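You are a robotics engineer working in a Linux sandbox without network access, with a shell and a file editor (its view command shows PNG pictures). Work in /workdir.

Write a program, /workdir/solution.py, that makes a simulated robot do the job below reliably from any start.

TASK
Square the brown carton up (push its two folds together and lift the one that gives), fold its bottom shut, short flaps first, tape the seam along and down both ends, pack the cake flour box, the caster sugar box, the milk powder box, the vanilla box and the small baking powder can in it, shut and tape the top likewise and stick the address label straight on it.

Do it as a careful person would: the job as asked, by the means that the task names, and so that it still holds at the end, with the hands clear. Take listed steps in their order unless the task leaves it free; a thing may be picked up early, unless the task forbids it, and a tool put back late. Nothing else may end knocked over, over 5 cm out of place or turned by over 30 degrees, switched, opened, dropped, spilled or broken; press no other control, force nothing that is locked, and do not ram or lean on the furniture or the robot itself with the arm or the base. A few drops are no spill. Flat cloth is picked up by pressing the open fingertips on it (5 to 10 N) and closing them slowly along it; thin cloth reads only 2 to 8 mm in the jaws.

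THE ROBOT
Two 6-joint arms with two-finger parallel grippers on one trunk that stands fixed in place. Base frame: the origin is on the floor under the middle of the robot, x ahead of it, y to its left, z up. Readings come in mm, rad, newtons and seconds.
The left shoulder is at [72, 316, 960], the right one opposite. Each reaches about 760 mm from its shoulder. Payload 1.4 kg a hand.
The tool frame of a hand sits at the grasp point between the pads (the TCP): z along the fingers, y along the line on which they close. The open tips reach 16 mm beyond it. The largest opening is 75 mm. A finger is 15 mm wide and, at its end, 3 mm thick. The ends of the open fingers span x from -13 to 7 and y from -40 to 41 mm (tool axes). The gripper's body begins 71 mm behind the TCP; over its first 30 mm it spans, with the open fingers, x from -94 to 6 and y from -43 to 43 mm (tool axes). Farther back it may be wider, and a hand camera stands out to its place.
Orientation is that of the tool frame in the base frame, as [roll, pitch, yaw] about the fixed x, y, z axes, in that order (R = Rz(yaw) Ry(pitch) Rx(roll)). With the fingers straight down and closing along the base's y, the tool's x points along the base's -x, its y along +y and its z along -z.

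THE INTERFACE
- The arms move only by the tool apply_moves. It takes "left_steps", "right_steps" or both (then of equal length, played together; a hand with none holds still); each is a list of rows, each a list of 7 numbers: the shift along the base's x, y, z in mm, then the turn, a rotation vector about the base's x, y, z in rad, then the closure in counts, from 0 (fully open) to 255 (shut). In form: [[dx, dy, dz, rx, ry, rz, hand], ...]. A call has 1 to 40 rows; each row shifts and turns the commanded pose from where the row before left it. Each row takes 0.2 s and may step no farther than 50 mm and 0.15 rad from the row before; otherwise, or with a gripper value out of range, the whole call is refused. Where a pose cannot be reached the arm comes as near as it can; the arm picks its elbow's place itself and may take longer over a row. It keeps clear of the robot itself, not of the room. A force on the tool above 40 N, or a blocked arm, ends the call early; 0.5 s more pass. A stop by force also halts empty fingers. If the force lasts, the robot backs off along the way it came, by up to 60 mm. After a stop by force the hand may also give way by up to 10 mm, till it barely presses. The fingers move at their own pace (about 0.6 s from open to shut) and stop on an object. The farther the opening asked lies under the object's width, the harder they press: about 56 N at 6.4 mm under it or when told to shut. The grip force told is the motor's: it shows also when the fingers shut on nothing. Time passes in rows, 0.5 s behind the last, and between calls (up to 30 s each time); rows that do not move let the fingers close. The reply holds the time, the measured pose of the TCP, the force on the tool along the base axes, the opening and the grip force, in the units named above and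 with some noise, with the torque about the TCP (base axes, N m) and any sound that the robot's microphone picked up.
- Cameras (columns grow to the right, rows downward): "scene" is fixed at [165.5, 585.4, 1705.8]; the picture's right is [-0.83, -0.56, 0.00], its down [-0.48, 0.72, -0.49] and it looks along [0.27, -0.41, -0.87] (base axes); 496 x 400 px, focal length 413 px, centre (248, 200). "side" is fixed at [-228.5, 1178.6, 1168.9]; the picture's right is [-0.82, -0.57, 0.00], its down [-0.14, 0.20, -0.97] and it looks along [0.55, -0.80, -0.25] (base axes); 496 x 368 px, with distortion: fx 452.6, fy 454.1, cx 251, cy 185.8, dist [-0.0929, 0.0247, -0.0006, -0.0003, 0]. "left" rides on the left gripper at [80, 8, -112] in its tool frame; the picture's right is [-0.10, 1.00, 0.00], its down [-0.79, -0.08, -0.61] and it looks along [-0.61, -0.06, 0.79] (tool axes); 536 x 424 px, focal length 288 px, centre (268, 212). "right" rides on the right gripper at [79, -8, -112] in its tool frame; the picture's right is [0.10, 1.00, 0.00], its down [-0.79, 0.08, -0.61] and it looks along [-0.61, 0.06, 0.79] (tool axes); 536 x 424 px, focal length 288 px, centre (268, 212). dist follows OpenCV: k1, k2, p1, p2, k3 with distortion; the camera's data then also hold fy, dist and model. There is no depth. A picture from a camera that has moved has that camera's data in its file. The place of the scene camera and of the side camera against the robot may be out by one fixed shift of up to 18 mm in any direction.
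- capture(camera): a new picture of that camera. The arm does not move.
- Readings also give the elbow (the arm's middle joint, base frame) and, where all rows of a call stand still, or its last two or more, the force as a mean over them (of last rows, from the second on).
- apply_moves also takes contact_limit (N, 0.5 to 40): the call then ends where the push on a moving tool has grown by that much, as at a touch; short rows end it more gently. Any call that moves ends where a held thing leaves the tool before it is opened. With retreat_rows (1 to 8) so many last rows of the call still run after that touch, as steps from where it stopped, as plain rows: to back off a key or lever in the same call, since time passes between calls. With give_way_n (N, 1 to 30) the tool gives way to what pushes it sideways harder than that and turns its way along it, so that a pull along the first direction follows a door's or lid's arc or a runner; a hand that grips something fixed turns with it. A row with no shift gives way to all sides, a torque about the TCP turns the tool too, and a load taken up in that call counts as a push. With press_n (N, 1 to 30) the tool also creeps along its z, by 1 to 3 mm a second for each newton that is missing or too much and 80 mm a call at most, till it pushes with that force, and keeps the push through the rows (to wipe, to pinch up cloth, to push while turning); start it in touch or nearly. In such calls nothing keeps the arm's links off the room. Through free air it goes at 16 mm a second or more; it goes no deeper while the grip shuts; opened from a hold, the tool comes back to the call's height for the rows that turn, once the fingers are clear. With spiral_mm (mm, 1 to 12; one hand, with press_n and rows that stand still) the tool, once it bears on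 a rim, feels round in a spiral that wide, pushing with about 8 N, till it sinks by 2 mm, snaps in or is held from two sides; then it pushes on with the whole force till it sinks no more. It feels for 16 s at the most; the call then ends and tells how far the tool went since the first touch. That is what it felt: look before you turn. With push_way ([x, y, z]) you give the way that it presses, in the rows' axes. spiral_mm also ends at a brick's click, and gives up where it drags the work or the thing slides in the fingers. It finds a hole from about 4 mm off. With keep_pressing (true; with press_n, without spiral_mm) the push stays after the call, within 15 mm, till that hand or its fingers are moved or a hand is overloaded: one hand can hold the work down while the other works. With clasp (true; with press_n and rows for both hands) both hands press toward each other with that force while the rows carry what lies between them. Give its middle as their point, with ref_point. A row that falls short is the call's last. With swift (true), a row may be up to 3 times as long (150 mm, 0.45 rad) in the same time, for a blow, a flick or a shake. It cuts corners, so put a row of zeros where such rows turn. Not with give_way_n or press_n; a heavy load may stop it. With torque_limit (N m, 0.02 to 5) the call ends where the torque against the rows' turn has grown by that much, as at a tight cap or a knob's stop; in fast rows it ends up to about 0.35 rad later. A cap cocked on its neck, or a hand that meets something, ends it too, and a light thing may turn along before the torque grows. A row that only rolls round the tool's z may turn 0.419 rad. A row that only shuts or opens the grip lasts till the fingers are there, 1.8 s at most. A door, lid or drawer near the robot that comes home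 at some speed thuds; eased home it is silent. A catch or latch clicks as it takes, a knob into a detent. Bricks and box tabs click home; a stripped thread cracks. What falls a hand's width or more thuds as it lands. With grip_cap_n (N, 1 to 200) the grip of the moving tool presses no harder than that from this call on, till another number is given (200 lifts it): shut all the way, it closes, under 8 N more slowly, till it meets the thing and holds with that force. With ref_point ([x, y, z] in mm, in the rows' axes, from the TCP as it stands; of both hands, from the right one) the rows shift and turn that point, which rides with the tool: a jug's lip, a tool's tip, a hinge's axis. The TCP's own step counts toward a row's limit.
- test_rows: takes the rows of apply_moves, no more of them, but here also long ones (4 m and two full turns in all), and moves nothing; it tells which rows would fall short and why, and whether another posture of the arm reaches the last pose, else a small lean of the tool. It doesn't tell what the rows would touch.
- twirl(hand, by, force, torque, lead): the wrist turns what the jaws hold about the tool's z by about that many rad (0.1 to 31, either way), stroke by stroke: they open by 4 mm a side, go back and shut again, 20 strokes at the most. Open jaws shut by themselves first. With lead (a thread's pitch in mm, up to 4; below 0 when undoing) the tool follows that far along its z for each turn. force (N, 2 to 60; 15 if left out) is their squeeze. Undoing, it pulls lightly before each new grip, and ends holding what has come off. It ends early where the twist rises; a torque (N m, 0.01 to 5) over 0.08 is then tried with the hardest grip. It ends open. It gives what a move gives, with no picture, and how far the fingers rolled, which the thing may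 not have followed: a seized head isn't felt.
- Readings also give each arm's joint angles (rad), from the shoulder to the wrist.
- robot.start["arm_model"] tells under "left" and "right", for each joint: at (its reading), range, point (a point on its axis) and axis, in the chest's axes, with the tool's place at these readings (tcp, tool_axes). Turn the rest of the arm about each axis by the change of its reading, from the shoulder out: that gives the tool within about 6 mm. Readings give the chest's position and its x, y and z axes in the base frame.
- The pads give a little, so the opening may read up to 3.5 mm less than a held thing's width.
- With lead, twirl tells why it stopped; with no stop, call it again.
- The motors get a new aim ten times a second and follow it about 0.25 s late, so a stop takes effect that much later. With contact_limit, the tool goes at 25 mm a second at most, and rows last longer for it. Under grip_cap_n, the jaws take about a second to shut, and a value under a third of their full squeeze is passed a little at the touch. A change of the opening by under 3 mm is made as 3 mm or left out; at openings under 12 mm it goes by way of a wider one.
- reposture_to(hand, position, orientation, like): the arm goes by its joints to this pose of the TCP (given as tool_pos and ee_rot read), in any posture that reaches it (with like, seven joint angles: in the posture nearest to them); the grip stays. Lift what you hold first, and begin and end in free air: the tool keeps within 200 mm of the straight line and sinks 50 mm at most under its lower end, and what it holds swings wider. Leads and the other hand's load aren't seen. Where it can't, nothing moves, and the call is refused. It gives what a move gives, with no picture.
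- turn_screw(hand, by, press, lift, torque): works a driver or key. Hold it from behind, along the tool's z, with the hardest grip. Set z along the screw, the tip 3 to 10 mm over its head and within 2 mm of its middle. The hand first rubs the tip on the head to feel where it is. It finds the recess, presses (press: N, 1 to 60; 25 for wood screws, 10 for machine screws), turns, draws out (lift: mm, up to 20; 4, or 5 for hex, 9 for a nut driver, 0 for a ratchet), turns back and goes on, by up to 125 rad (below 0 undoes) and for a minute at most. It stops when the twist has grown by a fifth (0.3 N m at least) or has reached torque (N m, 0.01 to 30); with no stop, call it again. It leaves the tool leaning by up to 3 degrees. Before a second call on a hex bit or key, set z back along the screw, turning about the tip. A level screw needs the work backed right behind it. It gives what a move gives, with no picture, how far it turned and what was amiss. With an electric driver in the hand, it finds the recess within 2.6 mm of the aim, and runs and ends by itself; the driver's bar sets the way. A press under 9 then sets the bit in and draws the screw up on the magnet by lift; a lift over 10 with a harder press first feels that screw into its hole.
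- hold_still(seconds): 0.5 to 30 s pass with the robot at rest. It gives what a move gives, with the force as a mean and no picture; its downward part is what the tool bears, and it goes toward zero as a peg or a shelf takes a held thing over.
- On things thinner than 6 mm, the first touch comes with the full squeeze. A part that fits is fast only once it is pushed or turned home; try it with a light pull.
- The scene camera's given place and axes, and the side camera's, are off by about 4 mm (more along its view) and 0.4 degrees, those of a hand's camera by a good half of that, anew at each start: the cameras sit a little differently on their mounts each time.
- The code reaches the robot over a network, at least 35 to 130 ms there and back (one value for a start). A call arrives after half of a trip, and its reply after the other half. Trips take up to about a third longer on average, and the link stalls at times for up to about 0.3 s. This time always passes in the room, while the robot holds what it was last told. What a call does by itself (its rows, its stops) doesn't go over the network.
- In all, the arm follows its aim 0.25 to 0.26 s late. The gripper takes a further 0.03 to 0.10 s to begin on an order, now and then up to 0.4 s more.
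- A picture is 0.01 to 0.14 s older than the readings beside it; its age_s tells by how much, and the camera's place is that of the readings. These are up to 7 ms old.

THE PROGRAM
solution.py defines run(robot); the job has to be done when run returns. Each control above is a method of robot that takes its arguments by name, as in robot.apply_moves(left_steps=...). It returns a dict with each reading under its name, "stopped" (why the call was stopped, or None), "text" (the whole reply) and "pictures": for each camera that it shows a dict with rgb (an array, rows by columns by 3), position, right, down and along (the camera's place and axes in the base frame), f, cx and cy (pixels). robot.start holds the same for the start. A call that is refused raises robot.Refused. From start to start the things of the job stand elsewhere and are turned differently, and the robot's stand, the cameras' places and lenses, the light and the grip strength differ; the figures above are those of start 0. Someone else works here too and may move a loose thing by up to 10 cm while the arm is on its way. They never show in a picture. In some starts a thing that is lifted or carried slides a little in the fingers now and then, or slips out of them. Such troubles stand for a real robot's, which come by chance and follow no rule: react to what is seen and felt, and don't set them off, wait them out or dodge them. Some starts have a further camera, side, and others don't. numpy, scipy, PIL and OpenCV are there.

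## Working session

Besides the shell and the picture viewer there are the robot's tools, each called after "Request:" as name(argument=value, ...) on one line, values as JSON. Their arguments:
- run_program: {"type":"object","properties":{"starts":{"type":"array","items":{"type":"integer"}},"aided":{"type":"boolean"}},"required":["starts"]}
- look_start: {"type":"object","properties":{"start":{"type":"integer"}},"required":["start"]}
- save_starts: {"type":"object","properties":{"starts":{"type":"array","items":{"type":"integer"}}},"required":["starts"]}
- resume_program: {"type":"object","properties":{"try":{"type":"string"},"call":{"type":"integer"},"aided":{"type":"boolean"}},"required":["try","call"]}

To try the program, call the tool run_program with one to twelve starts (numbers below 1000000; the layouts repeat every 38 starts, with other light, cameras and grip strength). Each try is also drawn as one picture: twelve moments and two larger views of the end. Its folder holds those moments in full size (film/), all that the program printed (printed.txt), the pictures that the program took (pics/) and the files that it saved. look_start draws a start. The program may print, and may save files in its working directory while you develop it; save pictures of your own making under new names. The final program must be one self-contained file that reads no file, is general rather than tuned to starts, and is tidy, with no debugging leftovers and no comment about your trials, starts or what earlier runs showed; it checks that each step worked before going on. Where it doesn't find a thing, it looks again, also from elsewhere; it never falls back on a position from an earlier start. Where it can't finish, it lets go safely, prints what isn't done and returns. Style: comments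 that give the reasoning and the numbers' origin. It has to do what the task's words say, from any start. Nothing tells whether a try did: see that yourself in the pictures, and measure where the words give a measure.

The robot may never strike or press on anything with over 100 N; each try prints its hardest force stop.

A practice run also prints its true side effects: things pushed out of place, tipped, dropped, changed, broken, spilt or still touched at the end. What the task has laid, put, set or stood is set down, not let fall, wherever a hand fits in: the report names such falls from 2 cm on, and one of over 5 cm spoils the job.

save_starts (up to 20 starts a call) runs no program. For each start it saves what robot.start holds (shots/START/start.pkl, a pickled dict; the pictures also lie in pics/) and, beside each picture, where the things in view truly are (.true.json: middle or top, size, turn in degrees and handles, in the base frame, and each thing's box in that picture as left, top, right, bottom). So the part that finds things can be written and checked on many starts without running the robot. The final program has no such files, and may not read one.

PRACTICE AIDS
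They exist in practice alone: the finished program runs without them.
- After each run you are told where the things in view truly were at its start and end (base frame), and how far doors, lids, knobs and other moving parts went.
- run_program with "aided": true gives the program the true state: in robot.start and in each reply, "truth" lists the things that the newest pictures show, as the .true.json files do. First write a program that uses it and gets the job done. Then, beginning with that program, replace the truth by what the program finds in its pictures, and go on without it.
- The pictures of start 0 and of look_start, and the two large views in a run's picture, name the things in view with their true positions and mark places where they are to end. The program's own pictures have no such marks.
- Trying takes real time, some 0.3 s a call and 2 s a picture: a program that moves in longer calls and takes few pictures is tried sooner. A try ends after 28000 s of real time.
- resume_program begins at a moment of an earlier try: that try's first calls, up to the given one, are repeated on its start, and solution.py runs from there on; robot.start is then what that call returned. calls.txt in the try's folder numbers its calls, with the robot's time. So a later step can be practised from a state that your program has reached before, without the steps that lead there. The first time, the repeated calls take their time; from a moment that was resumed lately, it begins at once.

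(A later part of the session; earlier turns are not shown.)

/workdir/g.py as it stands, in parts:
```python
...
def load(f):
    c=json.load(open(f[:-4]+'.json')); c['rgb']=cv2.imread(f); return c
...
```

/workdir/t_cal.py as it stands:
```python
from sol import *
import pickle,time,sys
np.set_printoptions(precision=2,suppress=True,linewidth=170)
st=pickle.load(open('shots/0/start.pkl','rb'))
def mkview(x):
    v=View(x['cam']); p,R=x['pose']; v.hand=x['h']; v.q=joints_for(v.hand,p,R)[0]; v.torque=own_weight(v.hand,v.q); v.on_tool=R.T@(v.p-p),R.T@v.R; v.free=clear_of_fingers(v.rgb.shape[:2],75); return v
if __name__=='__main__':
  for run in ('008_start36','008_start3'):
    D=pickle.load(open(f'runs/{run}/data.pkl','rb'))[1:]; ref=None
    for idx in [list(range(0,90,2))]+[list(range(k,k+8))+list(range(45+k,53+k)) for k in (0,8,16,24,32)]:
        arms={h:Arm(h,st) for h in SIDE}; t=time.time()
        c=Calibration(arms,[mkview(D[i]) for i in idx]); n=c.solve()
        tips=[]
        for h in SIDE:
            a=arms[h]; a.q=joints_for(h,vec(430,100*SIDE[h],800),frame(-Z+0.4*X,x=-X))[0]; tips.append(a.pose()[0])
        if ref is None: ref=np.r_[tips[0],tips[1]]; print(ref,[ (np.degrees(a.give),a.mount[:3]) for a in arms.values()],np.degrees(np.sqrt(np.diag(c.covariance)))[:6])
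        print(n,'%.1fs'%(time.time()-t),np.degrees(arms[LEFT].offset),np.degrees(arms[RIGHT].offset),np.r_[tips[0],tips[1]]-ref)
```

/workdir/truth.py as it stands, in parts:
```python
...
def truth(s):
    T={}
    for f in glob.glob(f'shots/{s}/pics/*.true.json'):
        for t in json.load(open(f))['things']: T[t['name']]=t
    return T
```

```bash
cd /workdir && cat src/a_base.py src/b_robot.py
```

```text
import cv2
import numpy as np
from scipy.optimize import least_squares
from scipy.spatial.transform import Rotation

# ----------------------------------------------------------------------------------------------
# Geometry. Lengths in mm; a pose is (point, rotation matrix) in the base frame.
# ----------------------------------------------------------------------------------------------
X, Y, Z = np.eye(3)
LEFT, RIGHT = "left", "right"
SIDE = {LEFT: 1, RIGHT: -1}


class Trouble(Exception):
    """A step could not be brought about; the message says which."""


def vec(*values):
    return np.array(values, float)


def unit(v):
    return np.asarray(v, float) / np.linalg.norm(v)


def turned(rotvec):
    return cv2.Rodrigues(np.asarray(rotvec, float))[0]


def rot(axis, degrees):
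    return turned(unit(axis) * np.radians(degrees))


def rotvec(R):
    return Rotation.from_matrix(R).as_rotvec()


def cross(a, b):
    return vec(a[1] * b[2] - a[2] * b[1], a[2] * b[0] - a[0] * b[2], a[0] * b[1] - a[1] * b[0])


def frame(z, x=None, y=None):
    """Axes with z as given, and x (or y) as near to the given direction as it can be."""
    z = unit(z)
    if y is None:
        y = cross(z, x)
    x = unit(cross(y, z))
    return np.column_stack([x, cross(z, x), z])


# ----------------------------------------------------------------------------------------------
# The arms. robot.start["arm_model"], turned back to all joints at zero, gives these figures.
# ----------------------------------------------------------------------------------------------
JOINT_RANGE = np.array([[-2.583, 3.019], [-1.536, 2.059], [0.035, 3.054],
                        [-1.536, 1.536], [0.035, 3.107], [-2.059, 2.059]])
UPPER_ARM, FOREARM, FOREARM_KINK, WRIST_LINK = 264.0, np.hypot(245, 60), np.arctan2(60, 245), 74.0
WRIST_TO_TCP = vec(44, 0, 166.3)


def chain(hand, q):
    """Tool pose at joint angles q, and a point on each joint's axis with that axis."""
    s = SIDE[hand]
    out, across = vec(np.cos(q[0]), -s * np.sin(q[0]), 0), vec(s * np.sin(q[0]), np.cos(q[0]), 0)

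    def leaning(angle):
        return out * np.sin(angle) + Z * np.cos(angle)

    foot = vec(60, 300 * s, 960)
    shoulder = foot + 20 * out
    elbow = shoulder + UPPER_ARM * leaning(q[1])
    knuckle = elbow + FOREARM * leaning(q[1] + q[2] - FOREARM_KINK)
    link, normal = leaning(q[1] + q[2] + q[3]), leaning(q[1] + q[2] + q[3] + np.pi / 2)
    wrist = knuckle + WRIST_LINK * link
    z = link * np.sin(q[4]) - s * across * np.cos(q[4])
    x = normal * np.cos(q[5]) - s * cross(z, normal) * np.sin(q[5])
    R = np.column_stack([x, cross(z, x), z])
    points = np.array([foot, shoulder, elbow, knuckle, wrist, wrist])
    axes = np.array([-s * Z, across, across, across, -s * normal, -s * z])
    return wrist + R @ WRIST_TO_TCP, R, points, axes


def pose_at(hand, q):
    return chain(hand, q)[:2]


def joints_for(hand, p, R):
    """Joint angles for a tool pose, and the room (rad) left to the nearest limit; < 0: no reach."""
    s = SIDE[hand]
    wrist = p - R @ WRIST_TO_TCP - vec(60, 300 * s, 960)
    azimuth = np.arctan2(wrist[1], wrist[0])
    out = vec(np.cos(azimuth), np.sin(azimuth), 0)
    z = R[:, 2]
    pitch = np.arctan2(z @ out, z[2])
    if pitch < -1:
        pitch += 2 * np.pi
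    normal = out * np.cos(pitch) - Z * np.sin(pitch)
    r, h = wrist @ out - 20 - WRIST_LINK * np.sin(pitch), wrist[2] - WRIST_LINK * np.cos(pitch)
    span = np.hypot(r, h)
    bend = np.arccos(np.clip((span ** 2 - UPPER_ARM ** 2 - FOREARM ** 2) / (2 * UPPER_ARM * FOREARM), -1, 1))
    q2 = np.arctan2(r, h) - np.arctan2(FOREARM * np.sin(bend), UPPER_ARM + FOREARM * np.cos(bend))
    q3 = bend + FOREARM_KINK
    q = vec(-s * azimuth, q2, q3, pitch - q2 - q3, np.arccos(np.clip(-s * (z @ cross(Z, out)), -1, 1)),
            -s * np.arctan2(-(R[:, 1] @ normal), R[:, 0] @ normal))
    # The last 8 mm before the arm is stretched straight count as out of reach.
    room = min((q - JOINT_RANGE[:, 0]).min(), (JOINT_RANGE[:, 1] - q).min(), (UPPER_ARM + FOREARM - 8 - span) / 100)
    return q, room


def torques(hand, q, force, at):
    """Joint torques (N m) from a force (N) at a point given in tool axes."""
    p, R, points, axes = chain(hand, q)
    return np.einsum("ij,ij->i", np.cross((p + R @ at - points) / 1000, force), axes)


def own_weight(hand, q):
    """Joint torques (N m) from the links' weight; the masses (kg) are those usual for such an arm."""
    p, R, points, axes = chain(hand, q)
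    links = [(1.24, (points[1] + points[2]) / 2), (0.85, (points[2] + points[3]) / 2),
             (0.46, 0.2 * points[3] + 0.8 * points[4]), (0.35, points[4] + 35 * R[:, 2]),
             (0.70, p + R @ vec(-40, 0, -85))]
    total = np.zeros(6)
    for k, (mass, centre) in enumerate(links):
        lever = (centre - points[:k + 2]) / 1000
        total[:k + 2] += 9.81 * mass * (lever[:, 0] * axes[:k + 2, 1] - lever[:, 1] * axes[:k + 2, 0])
    return total


class View:
    """A picture with the pose of its camera (axes: right, down, along)."""

    def __init__(self, picture):
        self.rgb = np.ascontiguousarray(picture["rgb"])
        self.p = vec(*picture["position"])
        self.R = Rotation.from_matrix(np.array([picture["right"], picture["down"], picture["along"]]).T).as_matrix()
        self.f = picture["f"]
        # Pixel centres lie at whole numbers here, half a pixel off the camera's own count.
        self.centre = vec(picture["cx"], picture["cy"]) - 0.5
        self.free = np.ones(self.rgb.shape[:2], bool)
        self.hand = None

    def project(self, points):
        local = (np.asarray(points) - self.p) @ self.R
        return self.centre + self.f * local[..., :2] / np.maximum(local[..., 2:], 1.0)

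    def rays(self, pixels):
        flat = (np.asarray(pixels, float) - self.centre) / self.f
        return np.concatenate([flat, np.ones(flat.shape[:-1] + (1,))], -1) @ self.R.T

    def on_level(self, pixels, z):
        rays = self.rays(pixels)
        return self.p + rays * ((z - self.p[2]) / np.minimum(rays[..., 2:], -1e-3))
# ----------------------------------------------------------------------------------------------
# Moving the soft arms to true poses.
# ----------------------------------------------------------------------------------------------
# A joint comes to rest this far behind its command (measured on free moves, rad).
FRICTION_LAG = np.radians([0.35, 0.75, 0.9, 0.85, 0.8, 0.65])
# Motor torque for each radian of lag (N m), from the lag under known loads.
STIFFNESS = vec(80, 80, 80, 20, 10, 10)
# Give of the gears between a motor and its link (rad for each N m), from bundle-adjusted pictures.
GEAR_GIVE = np.radians([0.04, 0.04, 0.04, 0.35, 0.8, 0.5])
OPEN, SHUT = 0, 255


def jaws(width):
    """The closure in counts for an opening in mm."""
    return int(round(255 * (1 - np.clip(width, 0, 75) / 75)))


class Arm:
    """What is known of one arm: how its true joints differ from the read ones, and its command."""

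    def __init__(self, hand, reading):
        self.hand = hand
        self.offset = np.zeros(6)    # true minus read joint angles, found from pictures
        self.give = GEAR_GIVE.copy()
        self.mount = np.zeros(6)     # error of the camera's stated place (mm) and turn (rad), tool axes
        self.bias = np.zeros(6)      # lag that friction and load don't explain, learnt while moving
        self.way = np.zeros(6)       # the direction in which each joint moved last
        self.load = (0.0, np.zeros(3))    # weight (N) in the hand and its centre in tool axes
        self.push = (np.zeros(3), np.zeros(3))    # force (N) that it is to exert, at a point in tool axes
        self.grip = jaws(reading[hand + "_grip_width"])
        self.read(reading)
        self.command = self.read_pose
        self.aim = self.pose()

    def read(self, reading):
        h = self.hand
        self.read_pose = (vec(*reading[h + "_tool_pos"]), Rotation.from_euler("xyz", reading[h + "_ee_rot"]).as_matrix())
        self.q = joints_for(h, *self.read_pose)[0]
        self.force = vec(*reading.get(h + "_mean force", reading[h + "_contact_force"]))
        self.twist = vec(*reading[h + "_torque"])
        self.width = reading[h + "_grip_width"]

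    def load_torque(self, q):
        return torques(self.hand, q, -self.load[0] * Z, self.load[1]) - torques(self.hand, q, *self.push)

    def true_minus_read(self, q):
        return self.offset + self.give * (own_weight(self.hand, q) + self.load_torque(q))

    def pose(self):
        """The true pose of the tool."""
        return pose_at(self.hand, self.q + self.true_minus_read(self.q))

    def point(self, in_tool):
        p, R = self.pose()
        return p + R @ in_tool

    def reading_for(self, pose):
        """The joint readings at which the tool truly has this pose."""
        q = joints_for(self.hand, *pose)[0]
        return q - self.true_minus_read(q)

    def room(self, pose):
        return joints_for(self.hand, *pose_at(self.hand, self.reading_for(pose)))[1]

    def command_for(self, q):
        return q + self.bias + self.way * FRICTION_LAG - self.load_torque(q) / STIFFNESS

    def row_to(self, command):
        (p0, R0), (p1, R1) = self.command, command
        self.command = command
        return [*map(float, p1 - p0), *map(float, rotvec(R1 @ R0.T)), self.grip]


def between(a, b, t):
    return a[0] + (b[0] - a[0]) * t, turned(rotvec(b[1] @ a[1].T) * t) @ a[1]


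class Robot:
    """Both arms, moved along true poses."""

    def __init__(self, link):
        self.link = link
        self.arm = {hand: Arm(hand, link.start) for hand in SIDE}
        self.reading = link.start

    def send(self, rows, **options):
        """Play rows for one hand or both; False if a force stopped them."""
        count = len(next(iter(rows.values())))
        for first in range(0, count, 40):
            steps = {hand + "_steps": r[first:first + 40] for hand, r in rows.items()}
            self.reading = self.link.apply_moves(**steps, **options)
            for arm in self.arm.values():
                arm.read(self.reading)
            if self.reading["stopped"]:
                for hand in rows:
                    arm = self.arm[hand]
                    arm.command, arm.aim = arm.read_pose, arm.pose()
                return False
        return True

    def follow(self, paths, speed=150.0, wait=0, **options):
        """Lead the hands through their lists of poses (of equal length) in straight lines.

        speed is in mm/s; a radian of turn counts as 250 mm. wait rows stand still at the end.
        """
        poses = {hand: [] for hand in paths}
        last = {hand: self.arm[hand].aim for hand in paths}
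        for step in zip(*paths.values()):
            far = max(max(np.linalg.norm(pose[0] - last[hand][0]), 250 * np.linalg.norm(rotvec(pose[1] @ last[hand][1].T)))
                      for hand, pose in zip(paths, step))
            count = max(1, int(np.ceil(far / min(0.2 * speed, 32.0) - 0.1)))
            for hand, pose in zip(paths, step):
                poses[hand] += [between(last[hand], pose, (k + 1) / count) for k in range(count)]
                last[hand] = pose
        for hand in paths:
            for pose in poses[hand]:
                if self.arm[hand].room(pose) < -0.03:
                    raise Trouble(f"the {hand} arm cannot reach {np.round(pose[0])}")
        commands = {}
        for hand in paths:
            arm = self.arm[hand]
            turning_point = arm.reading_for(arm.aim)
            commands[hand] = []
            for pose in poses[hand] + poses[hand][-1:] * wait:
                q = arm.reading_for(pose)
                # The allowance for friction swings over as a joint turns back, within 0.4 degrees.
                arm.way = np.clip(arm.way + (q - turning_point) / 0.0035, -1, 1)
                turning_point = q
                commands[hand].append(pose_at(hand, np.clip(arm.command_for(q), *(JOINT_RANGE + [0.01, -0.01]).T)))
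            arm.aim = poses[hand][-1]
        return self.play(commands, **options)

    def play(self, commands, **options):
        """Send commanded poses as rows, splitting steps over the limits of 50 mm and 0.15 rad."""
        rows = {hand: [] for hand in commands}
        for step in zip(*commands.values()):
            starts = [self.arm[hand].command for hand in commands]
            parts = int(max(max(np.linalg.norm(b[0] - a[0]) / 49, np.linalg.norm(rotvec(b[1] @ a[1].T)) / 0.148)
                            for a, b in zip(starts, step))) + 1
            for hand, a, b in zip(commands, starts, step):
                rows[hand] += [self.arm[hand].row_to(between(a, b, (k + 1) / parts)) for k in range(parts)]
        return self.send(rows, **options)

    def line(self, hand, p=None, R=None, **options):
        aim = self.arm[hand].aim
        return self.follow({hand: [(aim[0] if p is None else p, aim[1] if R is None else R)]}, **options)

    def shift(self, hand, by, **options):
        return self.line(hand, self.arm[hand].aim[0] + by, **options)

    def arc(self, hand, pose, start=None, count=6):
        """Poses on the way that turns all joints evenly, which stays within their ranges."""
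        q0, q1 = (joints_for(hand, *end)[0] for end in (start or self.arm[hand].aim, pose))
        return [pose_at(hand, q0 + (q1 - q0) * k / count) for k in range(1, count)] + [pose]

    def swing(self, goals, **options):
        return self.follow({hand: self.arc(hand, pose) for hand, pose in goals.items()}, **options)

    def settle(self, *hands, within=1.5, tries=3):
        """In free air: nudge the joints that friction has left off their aim."""
        for _ in range(tries):
            commands = {}
            for hand in hands:
                arm = self.arm[hand]
                p, R = arm.pose()
                if max(np.linalg.norm(p - arm.aim[0]), 120 * np.linalg.norm(rotvec(R @ arm.aim[1].T))) < within:
                    continue
                q = arm.reading_for(arm.aim)
                error = q - arm.q
                off = np.abs(error) > np.radians([0.1, 0.12, 0.12, 0.25, 0.25, 0.4])
                onward = off & (error * arm.way > 0)
                arm.bias = np.clip(arm.bias + np.where(onward, 0.9 * error, 0.4 * error * off), -0.06, 0.06)
                arm.way = np.where(off & ~onward, 0.8 * np.sign(error), arm.way)
                commands[hand] = [pose_at(hand, arm.command_for(q))] * 2
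            if not commands:
                return
            self.play(commands)

    def grip(self, closures, wait=2, **options):
        for hand, closure in closures.items():
            self.arm[hand].grip = closure
        return self.play({hand: [self.arm[hand].command] * wait for hand in closures}, **options)

    def look(self, hand):
        """A picture from a hand's camera, placed by the arm's true pose."""
        arm = self.arm[hand]
        view = View(self.link.capture(camera=hand)["pictures"][hand])
        p, R = arm.read_pose
        view.hand, view.q, view.torque = hand, arm.q, own_weight(hand, arm.q) + arm.load_torque(arm.q)
        view.on_tool = R.T @ (view.p - p), R.T @ view.R
        view.free = clear_of_fingers(view.rgb.shape[:2], arm.width)
        place(view, arm)
        return view


def place(view, arm, play=0.0):
    """Set a hand picture's pose from its joint readings; play is an extra turn of each joint."""
    p, R = pose_at(view.hand, view.q + arm.offset + arm.give * view.torque + play)
    view.p = p + R @ (view.on_tool[0] + arm.mount[:3])
    view.R = R @ turned(arm.mount[3:]) @ view.on_tool[1]


def clear_of_fingers(shape, width):
    """Where a hand's picture is not hidden by its own gripper (outlines read off such pictures)."""
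    hidden = np.zeros(shape, np.uint8)
    hidden[295:] = 1
    inward = 2.0 * (75 - width) / 2
    for side in (-1, 1):
        outline = [(76 - inward, 156), (58 - inward, 172), (58 - 1.3 * inward, 300), (250 - 2.2 * inward, 300)]
        cv2.fillConvexPoly(hidden, np.int32([(268 + side * u, v) for u, v in outline]), 1)
    return hidden == 0
```

```bash
cd /workdir && cat src/c_calib.py dev.py ex.py build.py solution.py
```

```text
# ----------------------------------------------------------------------------------------------
# Calibration: the joints' offsets, from how the same spots appear in pictures from many postures.
# ----------------------------------------------------------------------------------------------
def feature_tracks(views):
    """Spots seen in two or more pictures, as lists of (picture number, pixel)."""
    sift, matcher, found = cv2.SIFT_create(1200, contrastThreshold=0.015), cv2.BFMatcher(), []
    for view in views:
        keys, marks = sift.detectAndCompute(cv2.cvtColor(view.rgb, cv2.COLOR_RGB2GRAY), view.free.astype(np.uint8))
        # OpenCV's SIFT reports places a quarter pixel too far right and down.
        found.append((np.array([k.pt for k in keys]).reshape(-1, 2) - 0.25, marks))
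    parent = {}

    def root(item):
        while parent.setdefault(item, item) != item:
            item = parent[item]
        return item

    for i, a in enumerate(views):
        for j, b in enumerate(views[:i]):
            if min(len(found[i][0]), len(found[j][0])) < 12:
                continue
            pairs = np.array([(m.queryIdx, m.trainIdx) for m, second in matcher.knnMatch(found[i][1], found[j][1], k=2)
                              if m.distance < 0.75 * second.distance]).reshape(-1, 2)
            if len(pairs) < 10:
                continue
            flat_a, flat_b = (found[i][0][pairs[:, 0]] - a.centre) / a.f, (found[j][0][pairs[:, 1]] - b.centre) / b.f
            agree = cv2.findEssentialMat(flat_a, flat_b, np.eye(3), cv2.RANSAC, 0.99, 1 / a.f)[1]
            if agree is not None and agree.sum() >= 9:
                for m, n in pairs[agree.ravel() > 0]:
                    parent[root((i, m))] = root((j, n))
    groups = {}
    for item in list(parent):
        groups.setdefault(root(item), []).append(item)
    return [[(i, found[i][0][k]) for i, k in group] for group in groups.values()
            if len({i for i, _ in group}) == len(group)]


def meeting_point(origins, directions):
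    """The point nearest to several rays, and how well they fix it (0: parallel)."""
    d = directions / np.linalg.norm(directions, axis=1, keepdims=True)
    across = np.eye(3) - d[:, :, None] * d[:, None, :]
    total = across.sum(0)
    return np.linalg.solve(total + 1e-9 * np.eye(3), np.einsum("nij,nj->i", across, origins)), np.linalg.eigvalsh(total)[0]


def pixel_slopes(view, points):
    """How pixels move with their points (n, 2, 3) and with a shift and turn of the camera (n, 2, 6)."""
    lever = points - view.p
    local = lever @ view.R
    slope = np.zeros((len(points), 2, 3))
    slope[:, 0, 0] = slope[:, 1, 1] = 1
    slope[:, :, 2] = -local[:, :2] / local[:, 2:]
    slope = (view.f / local[:, 2])[:, None, None] * slope @ view.R.T
    return slope, np.concatenate([-slope, np.cross(slope, lever[:, None, :])], 2)


def camera_slopes(view):
    """How a hand camera shifts and turns with each joint (6, 6), and with its mount (6, 6)."""
    _, R, points, axes = chain(view.hand, view.q)
    return np.hstack([np.cross(axes, view.p - points), axes]).T, np.kron(np.eye(2), R)


# Spread of the unknowns before any picture: joint offsets and play (measured over many postures), the
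# gears' give, and the mount (the stated 2 mm and 0.25 degrees).
OFFSET_SPREAD = np.radians([0.6, 0.6, 0.6, 2.5, 2.5, 2.5])
PLAY_SPREAD = np.radians([0.18, 0.1, 0.1, 0.2, 0.2, 0.2])
ARM_SPREAD = np.r_[OFFSET_SPREAD, 0.5 * GEAR_GIVE, [1.5] * 3, np.radians([0.2] * 3)]


class Calibration:
    """Bundle adjustment over both arms' unknowns (18 each) and each picture's joint play (6)."""

    def __init__(self, arms, views):
        self.arms, self.views = arms, views
        self.values = np.zeros(36 + 6 * len(views))
        self.spread = np.r_[ARM_SPREAD, ARM_SPREAD, np.tile(PLAY_SPREAD, len(views))]
        self.apply()
        points, sightings = [], []
        for track in feature_tracks(views):
            origins = np.array([views[i].p for i, _ in track])
            point, firmness = meeting_point(origins, np.array([views[i].rays(pixel) for i, pixel in track]))
            # Keep what lies on or over the table, seen from two sides, and off by no more than 9 degrees.
            miss = max(np.linalg.norm(views[i].project(point) - pixel) for i, pixel in track)
            if firmness > 0.01 and miss < 45 and 150 < point[0] < 1100 and abs(point[1]) < 800 and 660 < point[2] < 1200:
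                sightings += [(i, len(points), *pixel) for i, pixel in track]
                points.append(point)
        self.points, sightings = np.array(points).reshape(-1, 3), np.array(sightings).reshape(-1, 4)
        self.seen_in, self.seen, self.pixels = sightings[:, 0].astype(int), sightings[:, 1].astype(int), sightings[:, 2:]
        self.miss = np.zeros(len(sightings))

    def apply(self):
        for k, hand in enumerate(SIDE):
            arm, own = self.arms[hand], self.values[18 * k:18 * k + 18]
            arm.offset, arm.give, arm.mount = own[:6].copy(), GEAR_GIVE + own[6:12], own[12:].copy()
        for i, view in enumerate(self.views):
            place(view, self.arms[view.hand], self.values[36 + 6 * i:42 + 6 * i])

    def camera_by_values(self, i):
        view, slopes = self.views[i], np.zeros((6, len(self.values)))
        by_joint, by_mount = camera_slopes(view)
        first = 18 * list(SIDE).index(view.hand)
        slopes[:, first:first + 18] = np.hstack([by_joint, by_joint * view.torque, by_mount])
        slopes[:, 36 + 6 * i:42 + 6 * i] = by_joint
        return slopes

    def step(self, tolerance, more=None):
        """One Gauss-Newton step; sightings off by over tolerance pixels count less and less.

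        more: a further normal matrix and gradient over the cameras' shifts and turns.
        """
        n, m = len(self.views), len(self.points)
        cameras, gradient = np.zeros((6 * n, 6 * n)), np.zeros(6 * n)
        mixed, own, own_gradient = np.zeros((6 * n, m, 3)), np.tile(1e-5 * np.eye(3), (m, 1, 1)), np.zeros((m, 3))
        for i, view in enumerate(self.views):
            mine, block = self.seen_in == i, slice(6 * i, 6 * i + 6)
            which = self.seen[mine]
            error = view.project(self.points[which]) - self.pixels[mine]
            self.miss[mine] = np.linalg.norm(error, axis=1)
            # A feature's place is good to about 0.4 pixels.
            weight = 1 / (0.4 * np.sqrt(1 + (self.miss[mine] / tolerance) ** 2))
            by_point, by_camera = (s * weight[:, None, None] for s in pixel_slopes(view, self.points[which]))
            error = error * weight[:, None]
            cameras[block, block] = np.einsum("nki,nkj->ij", by_camera, by_camera)
            gradient[block] = np.einsum("nki,nk->i", by_camera, error)
            mixed[block, which] = np.einsum("nki,nkj->inj", by_camera, by_point)
            own[which] += np.einsum("nki,nkj->nij", by_point, by_point)
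            own_gradient[which] += np.einsum("nki,nk->ni", by_point, error)
        inverse = np.linalg.inv(own)
        reduced = np.einsum("cmi,mij->cmj", mixed, inverse).reshape(6 * n, -1)
        cameras -= reduced @ mixed.reshape(6 * n, -1).T
        gradient -= reduced @ own_gradient.ravel()
        if more is not None:
            cameras, gradient = cameras + more[0], gradient + more[1]
        slopes = np.vstack([self.camera_by_values(i) for i in range(n)]) * self.spread
        normal = slopes.T @ cameras @ slopes + np.eye(len(self.values))
        change = -np.linalg.solve(normal, slopes.T @ gradient + self.values / self.spread)
        self.values += change * self.spread
        self.points -= np.einsum("mij,mj->mi", inverse, own_gradient + np.einsum("cmi,c->mi", mixed, slopes @ change))
        self.apply()
        self.covariance = np.linalg.inv(normal) * np.outer(self.spread, self.spread)

    def solve(self):
        for k in range(22):
            self.step(max(0.6, 20 * 0.8 ** k))
        return [int(np.sum((self.miss < 1.5) & np.isin(self.seen_in, [i for i, v in enumerate(self.views) if v.hand == hand])))
                for hand in SIDE]


def pointing(tilt, toward=0.0, roll=0.0):
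    """Tool axes with the fingers raised by tilt degrees from straight down, toward that azimuth."""
    return rot(Z, toward) @ rot(Y, -tilt) @ frame(-Z, x=-X) @ rot(Z, roll)


# Postures of the left arm for the survey (the right one mirrors them): place, tilt, azimuth, roll.
# They keep 200 mm over the table, short of the leaflet, and turn every wrist joint both ways.
SURVEY = [((230, 420, 1080), 18, 5, 0), ((350, 400, 1000), 8, 0, -40), ((340, 400, 1020), 45, -55, -25),
          ((330, 230, 1000), 55, -20, 45), ((290, 150, 1090), 22, -20, 0), ((370, 190, 1000), 22, -10, 65),
          ((380, 220, 980), 50, 5, -60), ((270, 300, 1100), 35, 20, -20)]


def survey_pose(hand, place, tilt, toward, roll):
    s = SIDE[hand]
    return vec(*place) * [1, s, 1], pointing(tilt, s * toward, s * roll)


def survey(robot):
    """Look over the table from all survey postures and calibrate the arms from the pictures."""
    views = []
    for posture in SURVEY:
        robot.swing({hand: survey_pose(hand, *posture) for hand in SIDE}, speed=160, wait=2)
        views += [robot.look(hand) for hand in SIDE]
    calibration = Calibration(robot.arm, views)
    calibration.solve()
    for arm in robot.arm.values():
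        arm.aim = arm.pose()
    return calibration
import sys,pickle,os,glob,time,copy
import numpy as np
np.set_printoptions(precision=1,suppress=True,linewidth=170)
import sol
from sol import *
KNOWN=('clock','left_','right_','chest','left joints allow','right joints allow')
class Link:
    def __init__(s,robot,n=0): s.r=robot; s.start=robot.start; s.n=n; s.truth={}; s.clock=robot.start.get('clock',0)
    def __getattr__(s,name):
        f=getattr(s.r,name)
        def call(**kw):
            r=f(**kw); s.n+=1; s.clock=r.get('clock',s.clock)
            if r.get('truth'): s.truth={t['name']:t for t in r['truth']}
            if name!='capture':
                x=[l for l in r['text'].split('\n') if not l.startswith(KNOWN)]
                if x: print('   !',s.n,name,' | '.join(x)[:230])
            return r
        return call
def begin(robot,frm=None,tag=None):
    sys.stdout=open('log.txt','w',buffering=1)
    if frm is None:
        r=Robot(Link(robot)); return r,{}
    d=sorted(glob.glob(f'/workdir/runs/{frm}*'))[-1]
    n,arms,st=pickle.load(open(f'{d}/ck_{tag}.pkl','rb'))
    L=Link(robot,n); r=Robot.__new__(Robot); r.link=L; r.arm=arms; r.reading=robot.start
    for h,a in arms.items():
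        for k,val in Arm(h,pickle.load(open('/workdir/shots/0/start.pkl','rb'))).__dict__.items(): a.__dict__.setdefault(k,val)
        if h+'_tool_pos' in robot.start:
            old=a.read_pose[0]; a.read(robot.start)
            if np.linalg.norm(old-a.read_pose[0])>2: print('RESUME MISMATCH',h,old,a.read_pose[0])
            assert np.linalg.norm(old-a.read_pose[0])<8
    return r,st
def ck(r,tag,st=None):
    r.grip({h:a.grip for h,a in r.arm.items()},wait=1)
    pickle.dump((r.link.n,r.arm,st or {}),open(f'ck_{tag}.pkl','wb')); print('== CK',tag,'call',r.link.n,'t',r.link.clock)
def show(r,h,tag=''):
    a=r.arm[h]; p,R=a.pose()
    print(f"{tag} {h[0]} p={p} err={p-a.aim[0]} rot={np.degrees(rotvec(R@a.aim[1].T))} F={a.force} w={a.width}")
def state(r,tag='',cams=('scene',)):
    T={}
    for c in cams: r.link.capture(camera=c); T.update(r.link.truth)
    c=T.get('brown carton',{}); ins=T.get('brown carton inside',{})
    print(tag,f'#{r.link.n} carton',c.get('centre'),c.get('yaw'),c.get('tilt'),'in',ins.get('top'),' '.join(''.join(w[0] for w in n.split()[2:])+'=%g'%t['now'] for n,t in sorted(T.items()) if 'now' in t))
    return T

_look=Robot.look
def look(self,hand,*a,**k):
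    v=_look(self,hand,*a,**k); v.truth=dict(getattr(self.link,'truth',{})); v.tool=self.arm[hand].pose(); v.n=getattr(self.link,'n',0)
    pickle.dump(v,open(f'view_{v.n:04d}.pkl','wb')); return v
Robot.look=look

_send=Robot.send
def send(self,rows,**k):
    ok=_send(self,rows,**k)
    with open('lag.pkl','ab') as f:
        for h in rows:
            a=self.arm[h]; pickle.dump((h,a.q,joints_for(h,*a.command)[0],a.force,a.twist),f)
    return ok
Robot.send=send

def wall(T):
    for n in ('left wall','right wall'):
        if 'brown carton '+n in T: return T['brown carton '+n]['now']
    if 'brown carton back wall' in T: return 180-T['brown carton back wall']['now']
def peek(r,cams=('scene',)):
    T={}
    for c in cams: r.link.capture(camera=c); T.update(r.link.truth)
    return T
from dev import *
def square(r,C,u,along=-25,wr=7):
    v=cross(Z,u); C=C+along*u; A=C+110*v; Cc=C-260*v; yaw=np.degrees(np.arctan2(u[1],u[0]))
    R={h:rot(u,-s*35)@pointing(33,yaw,0) for h,s in SIDE.items()}
    w={LEFT:0,RIGHT:wr}
    tip={h:vec(7,-s*(3+w[h]/2),16) for h,s in SIDE.items()}
    hz={h:(w[h]+6)*np.sin(np.radians(35)) for h in SIDE}
    at=lambda h,p:(p-R[h]@tip[h],R[h])
    now=lambda h:r.arm[h].point(tip[h])
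    def go(a,b,**k): r.follow({LEFT:[at(LEFT,a)],RIGHT:[at(RIGHT,b)]},**k)
    def push(F,d=v):
        for h,s in SIDE.items(): r.arm[h].push=(-s*F*d,tip[h])
    def tell(t): print(t,now(LEFT),now(RIGHT),'d',round(np.linalg.norm(now(LEFT)-now(RIGHT)),1),'F',r.arm[RIGHT].force,'wall',wall(peek(r)))
    for h in SIDE: r.arm[h].grip=jaws(w[h])
    a,c=A+hz[LEFT]*Z,Cc+hz[RIGHT]*Z
    r.swing({LEFT:at(LEFT,a+9*v+90*Z),RIGHT:at(RIGHT,c-14*v+90*Z)})
    go(a+9*v+18*Z,c-14*v+18*Z,speed=80,wait=1); r.settle(*SIDE,tries=2)
    go(a+9*v-4*Z,c-14*v-4*Z,speed=40,wait=1); tell('touch')
    a=now(LEFT); c[2]=now(RIGHT)[2]; span=lambda:np.linalg.norm(now(LEFT)-now(RIGHT))
    r.line(RIGHT,*at(RIGHT,c-14*v+2*Z),speed=30,wait=1); r.settle(RIGHT,within=1,tries=2); tell('hover')
    c=c+v*((a-c)@v-370)
    for k in range(3):
        r.line(RIGHT,*at(RIGHT,c+8*v+(2+2*k)*Z),speed=30,wait=1); tell('meet')
        if span()<374: break
    a,z=now(LEFT),c[2]; c=now(RIGHT); c[2]=z
    push(4); go(a-3*Z,c-3*Z,wait=1); tell('push')
    assert 365<span()<375
    push(9); go(a-3*Z,c-2*Z,wait=1); tell('push')
    assert 365<span()<375
    span0=span(); a,c=now(LEFT),now(RIGHT); v=unit((a-c)*[1,1,0]); B=c+150*v-5.2*Z
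    def corner(t): t=np.radians(t); return B+150*(-v*np.cos(t)+Z*np.sin(t))
    last=2
    for th,F in ((4,15),(9,20),(24,16),(45,6),(70,3),(100,3)):
        push(F,unit(a-corner(th)))
        ts=np.linspace(last,th,2+int((th-last)/12))[1:]; last=th
        r.follow({LEFT:[at(LEFT,a-2*Z)]*len(ts),RIGHT:[at(RIGHT,corner(t)) for t in ts]},speed=60,wait=1); tell('th%d'%th)
        if th<=24: assert span()>span0-20
        if th==24: assert span()<span0-4
    return dict(a=a,B=B,v=v,u=cross(v,Z),R=R,tip=tip)

def gun_truth(r,cams=('scene','right')):
    g=peek(r,cams)['red tape gun']; return vec(*g['centre']),rot(Z,g['yaw'])
def grasp_pose(G,flip,beta=0,ga=-72):
    o,Rg=G; a,b,c=Rg.T
    return o+Rg@vec(ga,-17,0),frame(-c*np.cos(np.radians(beta))+a*np.sin(np.radians(beta)),y=-b if flip else b)
def take(r,P,w=50):
    r.arm[RIGHT].grip=jaws(w)
    r.swing({RIGHT:(P[0]+90*Z,P[1])},speed=220); r.line(RIGHT,P[0]+30*Z,wait=1); r.settle(RIGHT,tries=2)
    r.line(RIGHT,P[0],speed=80,wait=1); r.grip({RIGHT:SHUT},wait=5); show(r,RIGHT,'gripped')
def pivot(G,deg):
    o,Rg=G; c=o+Rg@vec(34,7.5,0); Q=rot(Z,deg); return c+Q@(o-c),Q@Rg
def regrasp(r):
    G=gun_truth(r); take(r,grasp_pose(G,0,10))
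    turn=next(d for d in range(-30,-90,-2) if r.arm[RIGHT].room(grasp_pose(pivot(G,d),1))>.1); print('turn',turn)
    r.follow({RIGHT:[grasp_pose(pivot(G,d),0,10) for d in np.linspace(0,turn,8)[1:]]},speed=100,wait=1); show(r,RIGHT,'pivoted')
    r.grip({RIGHT:jaws(50)}); r.shift(RIGHT,90*Z)
    G2=gun_truth(r); print(G2[0],pivot(G,turn)[0],np.degrees(rotvec(G2[1])))
    P=grasp_pose(G2,1); take(r,P)
    p,R=r.arm[RIGHT].pose(); G2=gun_truth(r,('scene',))
    return R.T@(G2[0]-p),R.T@G2[1]
import glob,sys
src='\n\n'.join(open(f).read().rstrip('\n')+'\n' for f in sorted(glob.glob('/workdir/src/*.py')))
open('/workdir/sol.py','w').write(src)
if len(sys.argv)>1: open('/workdir/solution.py','w').write(src)
import sys; sys.path.insert(0,'/workdir')
from ex import *
def run(robot):
    r,st=begin(robot,'009','cal')
    r.swing({LEFT:(vec(300,330,1020),pointing(30,-30,0))})
    hold=st['hold']=regrasp(r); print(hold)
    A=r.arm[RIGHT]
    A.load=(4.0,hold[0]+hold[1]@vec(30,0,0))
    r.shift(RIGHT,120*Z,speed=80,wait=2); show(r,RIGHT,'lifted')
    W=[]
    for d in (Z,-Z,X,-X,Y,-Y):
        r.shift(RIGHT,25*d,speed=60,wait=3); W.append(np.r_[A.force,A.twist*100])
    print(np.array(W),np.mean(W,0),A.pose()[1])
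    print(peek(r)['red tape gun'],A.point(hold[0]))
    def tool(roller,az,psi):
        t=rot(Z,az)@X; a=-Z*np.cos(np.radians(psi))-t*np.sin(np.radians(psi)); b=-t*np.cos(np.radians(psi))+Z*np.sin(np.radians(psi))
        Rg=np.column_stack([a,b,cross(a,b)]); R=Rg@hold[1].T
        return roller-Rg@vec(141,-50,0)-R@hold[0],R
    r.shift(RIGHT,120*Z); r.swing({RIGHT:tool(vec(420,-90,850),105,20)},speed=150,wait=2); show(r,RIGHT,'upright')
    W=[]
    for d in (Z,-Z,X,-X,Y,-Y):
        r.shift(RIGHT,25*d,speed=60,wait=3); W.append(np.r_[A.force,A.twist*100]); show(r,RIGHT)
    print(np.array(W),np.mean(W,0),A.pose()[1])
    print(peek(r)['red tape gun'],A.point(hold[0]))
    r.swing({LEFT:(vec(380,150,900),pointing(55,-85,0))},wait=1); r.look(LEFT)
    ck(r,'gun',st)
```

```bash
cd /workdir && cat t4.py t5.py truth.py mv.py; ls runs; python3 -c "
from truth import *
import json
T=truth(36)
for k,v in T.items(): print(k,v)
"
```

```text
from dev import *
import json,truth,itertools
n,arms,st=pickle.load(open('runs/009_start36/ck_cal.pkl','rb')); c=st['cal']; T=truth.truth(36)
def box(t):
    o=vec(*t['centre']); R=rot(Z,t['yaw']); return np.array([o+R@(vec(*k)*t['size'])/2 for k in itertools.product((-1,1),repeat=3)])
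ims=[]
for i in (2,3,6,7,11,13):
    v=c.views[i]; im=cv2.resize(v.rgb[:,:,::-1],None,fx=1.5,fy=1.5,interpolation=cv2.INTER_CUBIC)
    for nme in ('cake flour box','caster sugar box','milk powder box','address label','brown carton'):
        uv=(v.project(box(T[nme]))+.5)*1.5-.5
        for a in range(8):
            for b in range(a):
                if bin(a^b).count('1')==1: cv2.line(im,tuple(np.int32(uv[a]*16).tolist()),tuple(np.int32(uv[b]*16).tolist()),(0,255,0),1,cv2.LINE_AA,4)
    ims.append(im[:380][::-1,::-1])
cv2.imwrite('v/a.png',np.vstack([np.hstack(ims[k:k+2]) for k in (0,2,4)]))
for h,a in arms.items(): print(h,np.degrees(a.offset),np.degrees(a.give)*10,a.mount)
z=c.points[:,2]; m=np.abs(z-740)<15; print(np.histogram(z[m],np.arange(725,756,2))[0])
from t_cal import *
import itertools,truth
T=truth.truth(36)
D=pickle.load(open('runs/008_start36/data.pkl','rb'))[1:]
n,arms0,s0=pickle.load(open('runs/009_start36/ck_cal.pkl','rb')); c0=s0['cal']
arms={h:Arm(h,st) for h in SIDE}
c=Calibration(arms,[mkview(D[i]) for i in range(0,90,2)]+c0.views); print(c.solve(),len(c.points),np.median(c.miss))
for h,a in arms.items(): print(h,np.degrees(a.offset),np.degrees(a.give),a.mount[:3],np.degrees(a.mount[3:]))
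print(np.degrees(c.values[36:].reshape(-1,6)[-16:]))
z=c.points[:,2]; m=np.abs(z-740)<15; print(np.histogram(z[m],np.arange(725,756,2))[0])
pickle.dump(c,open('big36.pkl','wb'))
def box(t):
    o=vec(*t['centre']); R=rot(Z,t['yaw']); return np.array([o+R@(vec(*k)*t['size'])/2 for k in itertools.product((-1,1),repeat=3)])
ims=[]
for i in (2,3):
    v=c0.views[i]; im=cv2.resize(v.rgb[:,:,::-1],None,fx=1.3,fy=1.3,interpolation=cv2.INTER_CUBIC)
    for nme in ('cake flour box','caster sugar box','milk powder box','address label','brown carton'):
        uv=(v.project(box(T[nme]))+.5)*1.3-.5
        for a in range(8):
            for b in range(a):
                if bin(a^b).count('1')==1: cv2.line(im,tuple(np.int32(uv[a]*16).tolist()),tuple(np.int32(uv[b]*16).tolist()),(0,255,0),1,cv2.LINE_AA,4)
    ims.append(im[:330][::-1,::-1])
cv2.imwrite('v/a.png',np.hstack(ims))
import json,glob
def truth(s):
    T={}
    for f in glob.glob(f'shots/{s}/pics/*.true.json'):
        for t in json.load(open(f))['things']: T[t['name']]=t
    return T
import sys,glob,cv2
from montage import montage
# usage: mv.py run cols scale [indices or slice] 
run=sorted(glob.glob(f'runs/{sys.argv[1]}*'))[-1]
f=[x for x in sorted(glob.glob(run+'/pics/*.png')) if '/000_' not in x]
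if len(sys.argv)>4: f=eval('f['+sys.argv[4]+']') if ':' in sys.argv[4] else [f[int(i)] for i in sys.argv[4].split(',')]
ims=[cv2.imread(x)[::-1,::-1].copy() if ('left' in x or 'right' in x) else cv2.imread(x) for x in f]
cv2.imwrite('v/a.png',montage(ims,int(sys.argv[2]),float(sys.argv[3]),[x.split('/')[-1][:-4] for x in f]))
print(len(f))
003_start36
004_start36
005_start36
006_start36
007_start36
008_start3
008_start36
009_start36
010_start36
011_start36
012_start36
013_start36
014_start36
015_start36
016_start36
017_start36
018_start36
019_start36
020_start36
021_start36
brown carton {'name': 'brown carton', 'centre': [423.0, 95.0, 742.0], 'size': [220.0, 101.0, 4.0], 'yaw': -88.0, 'tilt': 0, 'foot_top_z': [740.0, 743.0], 'box': [10, 217, 115, 249]}
cake flour box {'name': 'cake flour box', 'centre': [457.0, 333.0, 764.0], 'size': [110.0, 55.0, 40.0], 'yaw': -170.0, 'tilt': 0, 'foot_top_z': [744.0, 784.0], 'box': [194, 246, 209, 288]}
brown carton inside {'name': 'brown carton inside', 'top': [379.0, 94.0, 818.0], 'size': [208.0, 138.0], 'yaw': -88.0}
caster sugar box {'name': 'caster sugar box', 'centre': [442.0, 417.0, 761.0], 'size': [90.0, 50.0, 35.0], 'yaw': -170.0, 'tilt': 0, 'foot_top_z': [744.0, 779.0], 'box': [200, 223, 249, 278]}
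milk powder box {'name': 'milk powder box', 'centre': [472.0, 500.0, 759.0], 'size': [70.0, 45.0, 30.0], 'yaw': -170.0, 'tilt': 0, 'foot_top_z': [744.0, 774.0], 'box': [258, 239, 293, 281]}
vanilla box {'name': 'vanilla box', 'centre': [455.0, 566.0, 758.0], 'size': [75.0, 30.0, 28.0], 'yaw': -170.0, 'tilt': 0, 'foot_top_z': [744.0, 772.0], 'box': [300, 229, 327, 273]}
small baking powder can {'name': 'small baking powder can', 'centre': [365.0, 514.0, 764.0], 'size': [50.0, 50.0, 40.0], 'yaw': -170.0, 'tilt': 0, 'foot_top_z': [744.0, 784.0], 'box': [262, 193, 296, 235]}
address label {'name': 'address label', 'centre': [393.0, -417.0, 823.0], 'size': [76.0, 114.0, 0.0], 'yaw': -88.0, 'tilt': 0, 'foot_top_z': [822.0, 824.0]}
brown carton back bottom flap {'name': 'brown carton back bottom flap', 'centre': [338.0, -57.0, 751.0], 'handles': [[310.0, -94.0, 751.0]], 'moves': 'turns', 'axis': [0.03, -1.0, 0.0], 'pivot': [377.0, -56.0, 751.0], 'now': 0.0, 'shut_open': [90.0, 0.0], 'box': [0, 214, 11, 229]}
brown carton front bottom flap {'name': 'brown carton front bottom flap', 'centre': [334.0, 92.0, 742.0], 'handles': [[304.0, 127.0, 742.0]], 'moves': 'turns', 'axis': [-0.03, 1.0, 0.0], 'pivot': [373.0, 93.0, 742.0], 'now': 0.0, 'shut_open': [90.0, 0.0], 'box': [0, 179, 94, 225]}
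brown carton left bottom flap {'name': 'brown carton left bottom flap', 'centre': [337.0, 128.0, 748.0], 'handles': [[308.0, 103.0, 749.0]], 'moves': 'turns', 'axis': [0.03, -1.0, 0.03], 'pivot': [376.0, 129.0, 748.0], 'now': 0.0, 'shut_open': [90.0, 0.0], 'box': [0, 182, 94, 229]}
brown carton back wall {'name': 'brown carton back wall', 'centre': [427.0, -55.0, 751.0], 'moves': 'turns', 'axis': [-1.0, -0.03, 0.0], 'pivot': [430.0, -165.0, 749.0], 'now': 178.0, 'shut_open': [90.0, 0.0], 'box': [0, 227, 47, 270]}
brown carton left wall {'name': 'brown carton left wall', 'centre': [422.0, 130.0, 748.0], 'moves': 'turns', 'axis': [-1.0, -0.03, 0.0], 'pivot': [424.0, 55.0, 749.0], 'now': 2.0, 'shut_open': [90.0, 0.0], 'box': [14, 220, 114, 266]}
brown carton back top flap {'name': 'brown carton back top flap', 'centre': [516.0, -53.0, 751.0], 'handles': [[546.0, -52.0, 751.0]], 'moves': 'turns', 'axis': [-0.03, 1.0, 0.0], 'pivot': [478.0, -54.0, 751.0], 'now': 0.0, 'shut_open': [90.0, 0.0], 'box': [0, 268, 67, 295]}
brown carton front top flap {'name': 'brown carton front top flap', 'centre': [512.0, 97.0, 742.0], 'handles': [[542.0, 98.0, 742.0]], 'moves': 'turns', 'axis': [0.03, -1.0, 0.0], 'pivot': [474.0, 96.0, 742.0], 'now': 0.0, 'shut_open': [90.0, 0.0]}
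brown carton left top flap {'name': 'brown carton left top flap', 'centre': [507.0, 132.0, 748.0], 'handles': [[537.0, 133.0, 748.0]], 'moves': 'turns', 'axis': [-0.03, 1.0, -0.03], 'pivot': [469.0, 131.0, 748.0], 'now': 0.0, 'shut_open': [90.0, 0.0], 'box': [47, 261, 101, 291]}
```

View /workdir/start0/pics/000_scene.png

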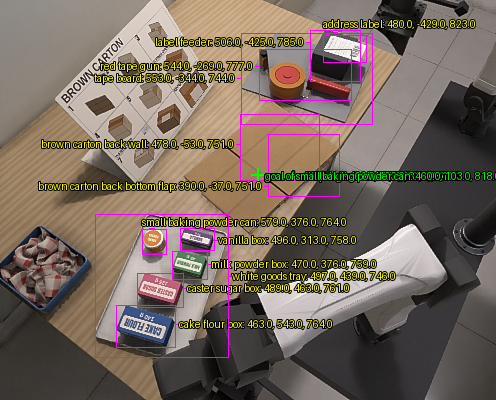

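```bash
cd /workdir && cat t_cal.py; cat > t6.py <<'E'
from dev import *
c=pickle.load(open('big36.pkl','rb'))
cnt=np.bincount(c.seen[c.miss<1],minlength=len(c.points))
P=c.points[cnt>=4]
print(len(P))
im=np.full((900,1400,3),30,np.uint8)
for p in P:
    if 715<p[2]<765:
        col=cv2.applyColorMap(np.uint8([[np.clip((p[2]-720)/40*255,0,255)]]),cv2.COLORMAP_JET)[0,0]
        cv2.circle(im,(int(700-p[1]),int(1000-p[0])),3,col.tolist(),-1)
    else: cv2.circle(im,(int(700-p[1]),int(1000-p[0])),1,(255,255,255),-1)
for k in range(9):
    col=cv2.applyColorMap(np.uint8([[k*5/40*255]]),cv2.COLORMAP_JET)[0,0]
    cv2.putText(im,str(720+5*k),(20+60*k,30),0,.6,col.tolist(),2)
cv2.imwrite('v/a.png',im)
E
python3 t6.py
```

```text
from sol import *
import pickle,time,sys
np.set_printoptions(precision=2,suppress=True,linewidth=170)
st=pickle.load(open('shots/0/start.pkl','rb'))
def mkview(x):
    v=View(x['cam']); p,R=x['pose']; v.hand=x['h']; v.q=joints_for(v.hand,p,R)[0]; v.torque=own_weight(v.hand,v.q); v.on_tool=R.T@(v.p-p),R.T@v.R; v.free=clear_of_fingers(v.rgb.shape[:2],75); return v
if __name__=='__main__':
  for run in ('008_start36','008_start3'):
    D=pickle.load(open(f'runs/{run}/data.pkl','rb'))[1:]; ref=None
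    for idx in [list(range(0,90,2))]+[list(range(k,k+8))+list(range(45+k,53+k)) for k in (0,8,16,24,32)]:
        arms={h:Arm(h,st) for h in SIDE}; t=time.time()
        c=Calibration(arms,[mkview(D[i]) for i in idx]); n=c.solve()
        tips=[]
        for h in SIDE:
            a=arms[h]; a.q=joints_for(h,vec(430,100*SIDE[h],800),frame(-Z+0.4*X,x=-X))[0]; tips.append(a.pose()[0])
        if ref is None: ref=np.r_[tips[0],tips[1]]; print(ref,[ (np.degrees(a.give),a.mount[:3]) for a in arms.values()],np.degrees(np.sqrt(np.diag(c.covariance)))[:6])
        print(n,'%.1fs'%(time.time()-t),np.degrees(arms[LEFT].offset),np.degrees(arms[RIGHT].offset),np.r_[tips[0],tips[1]]-ref)
331
```

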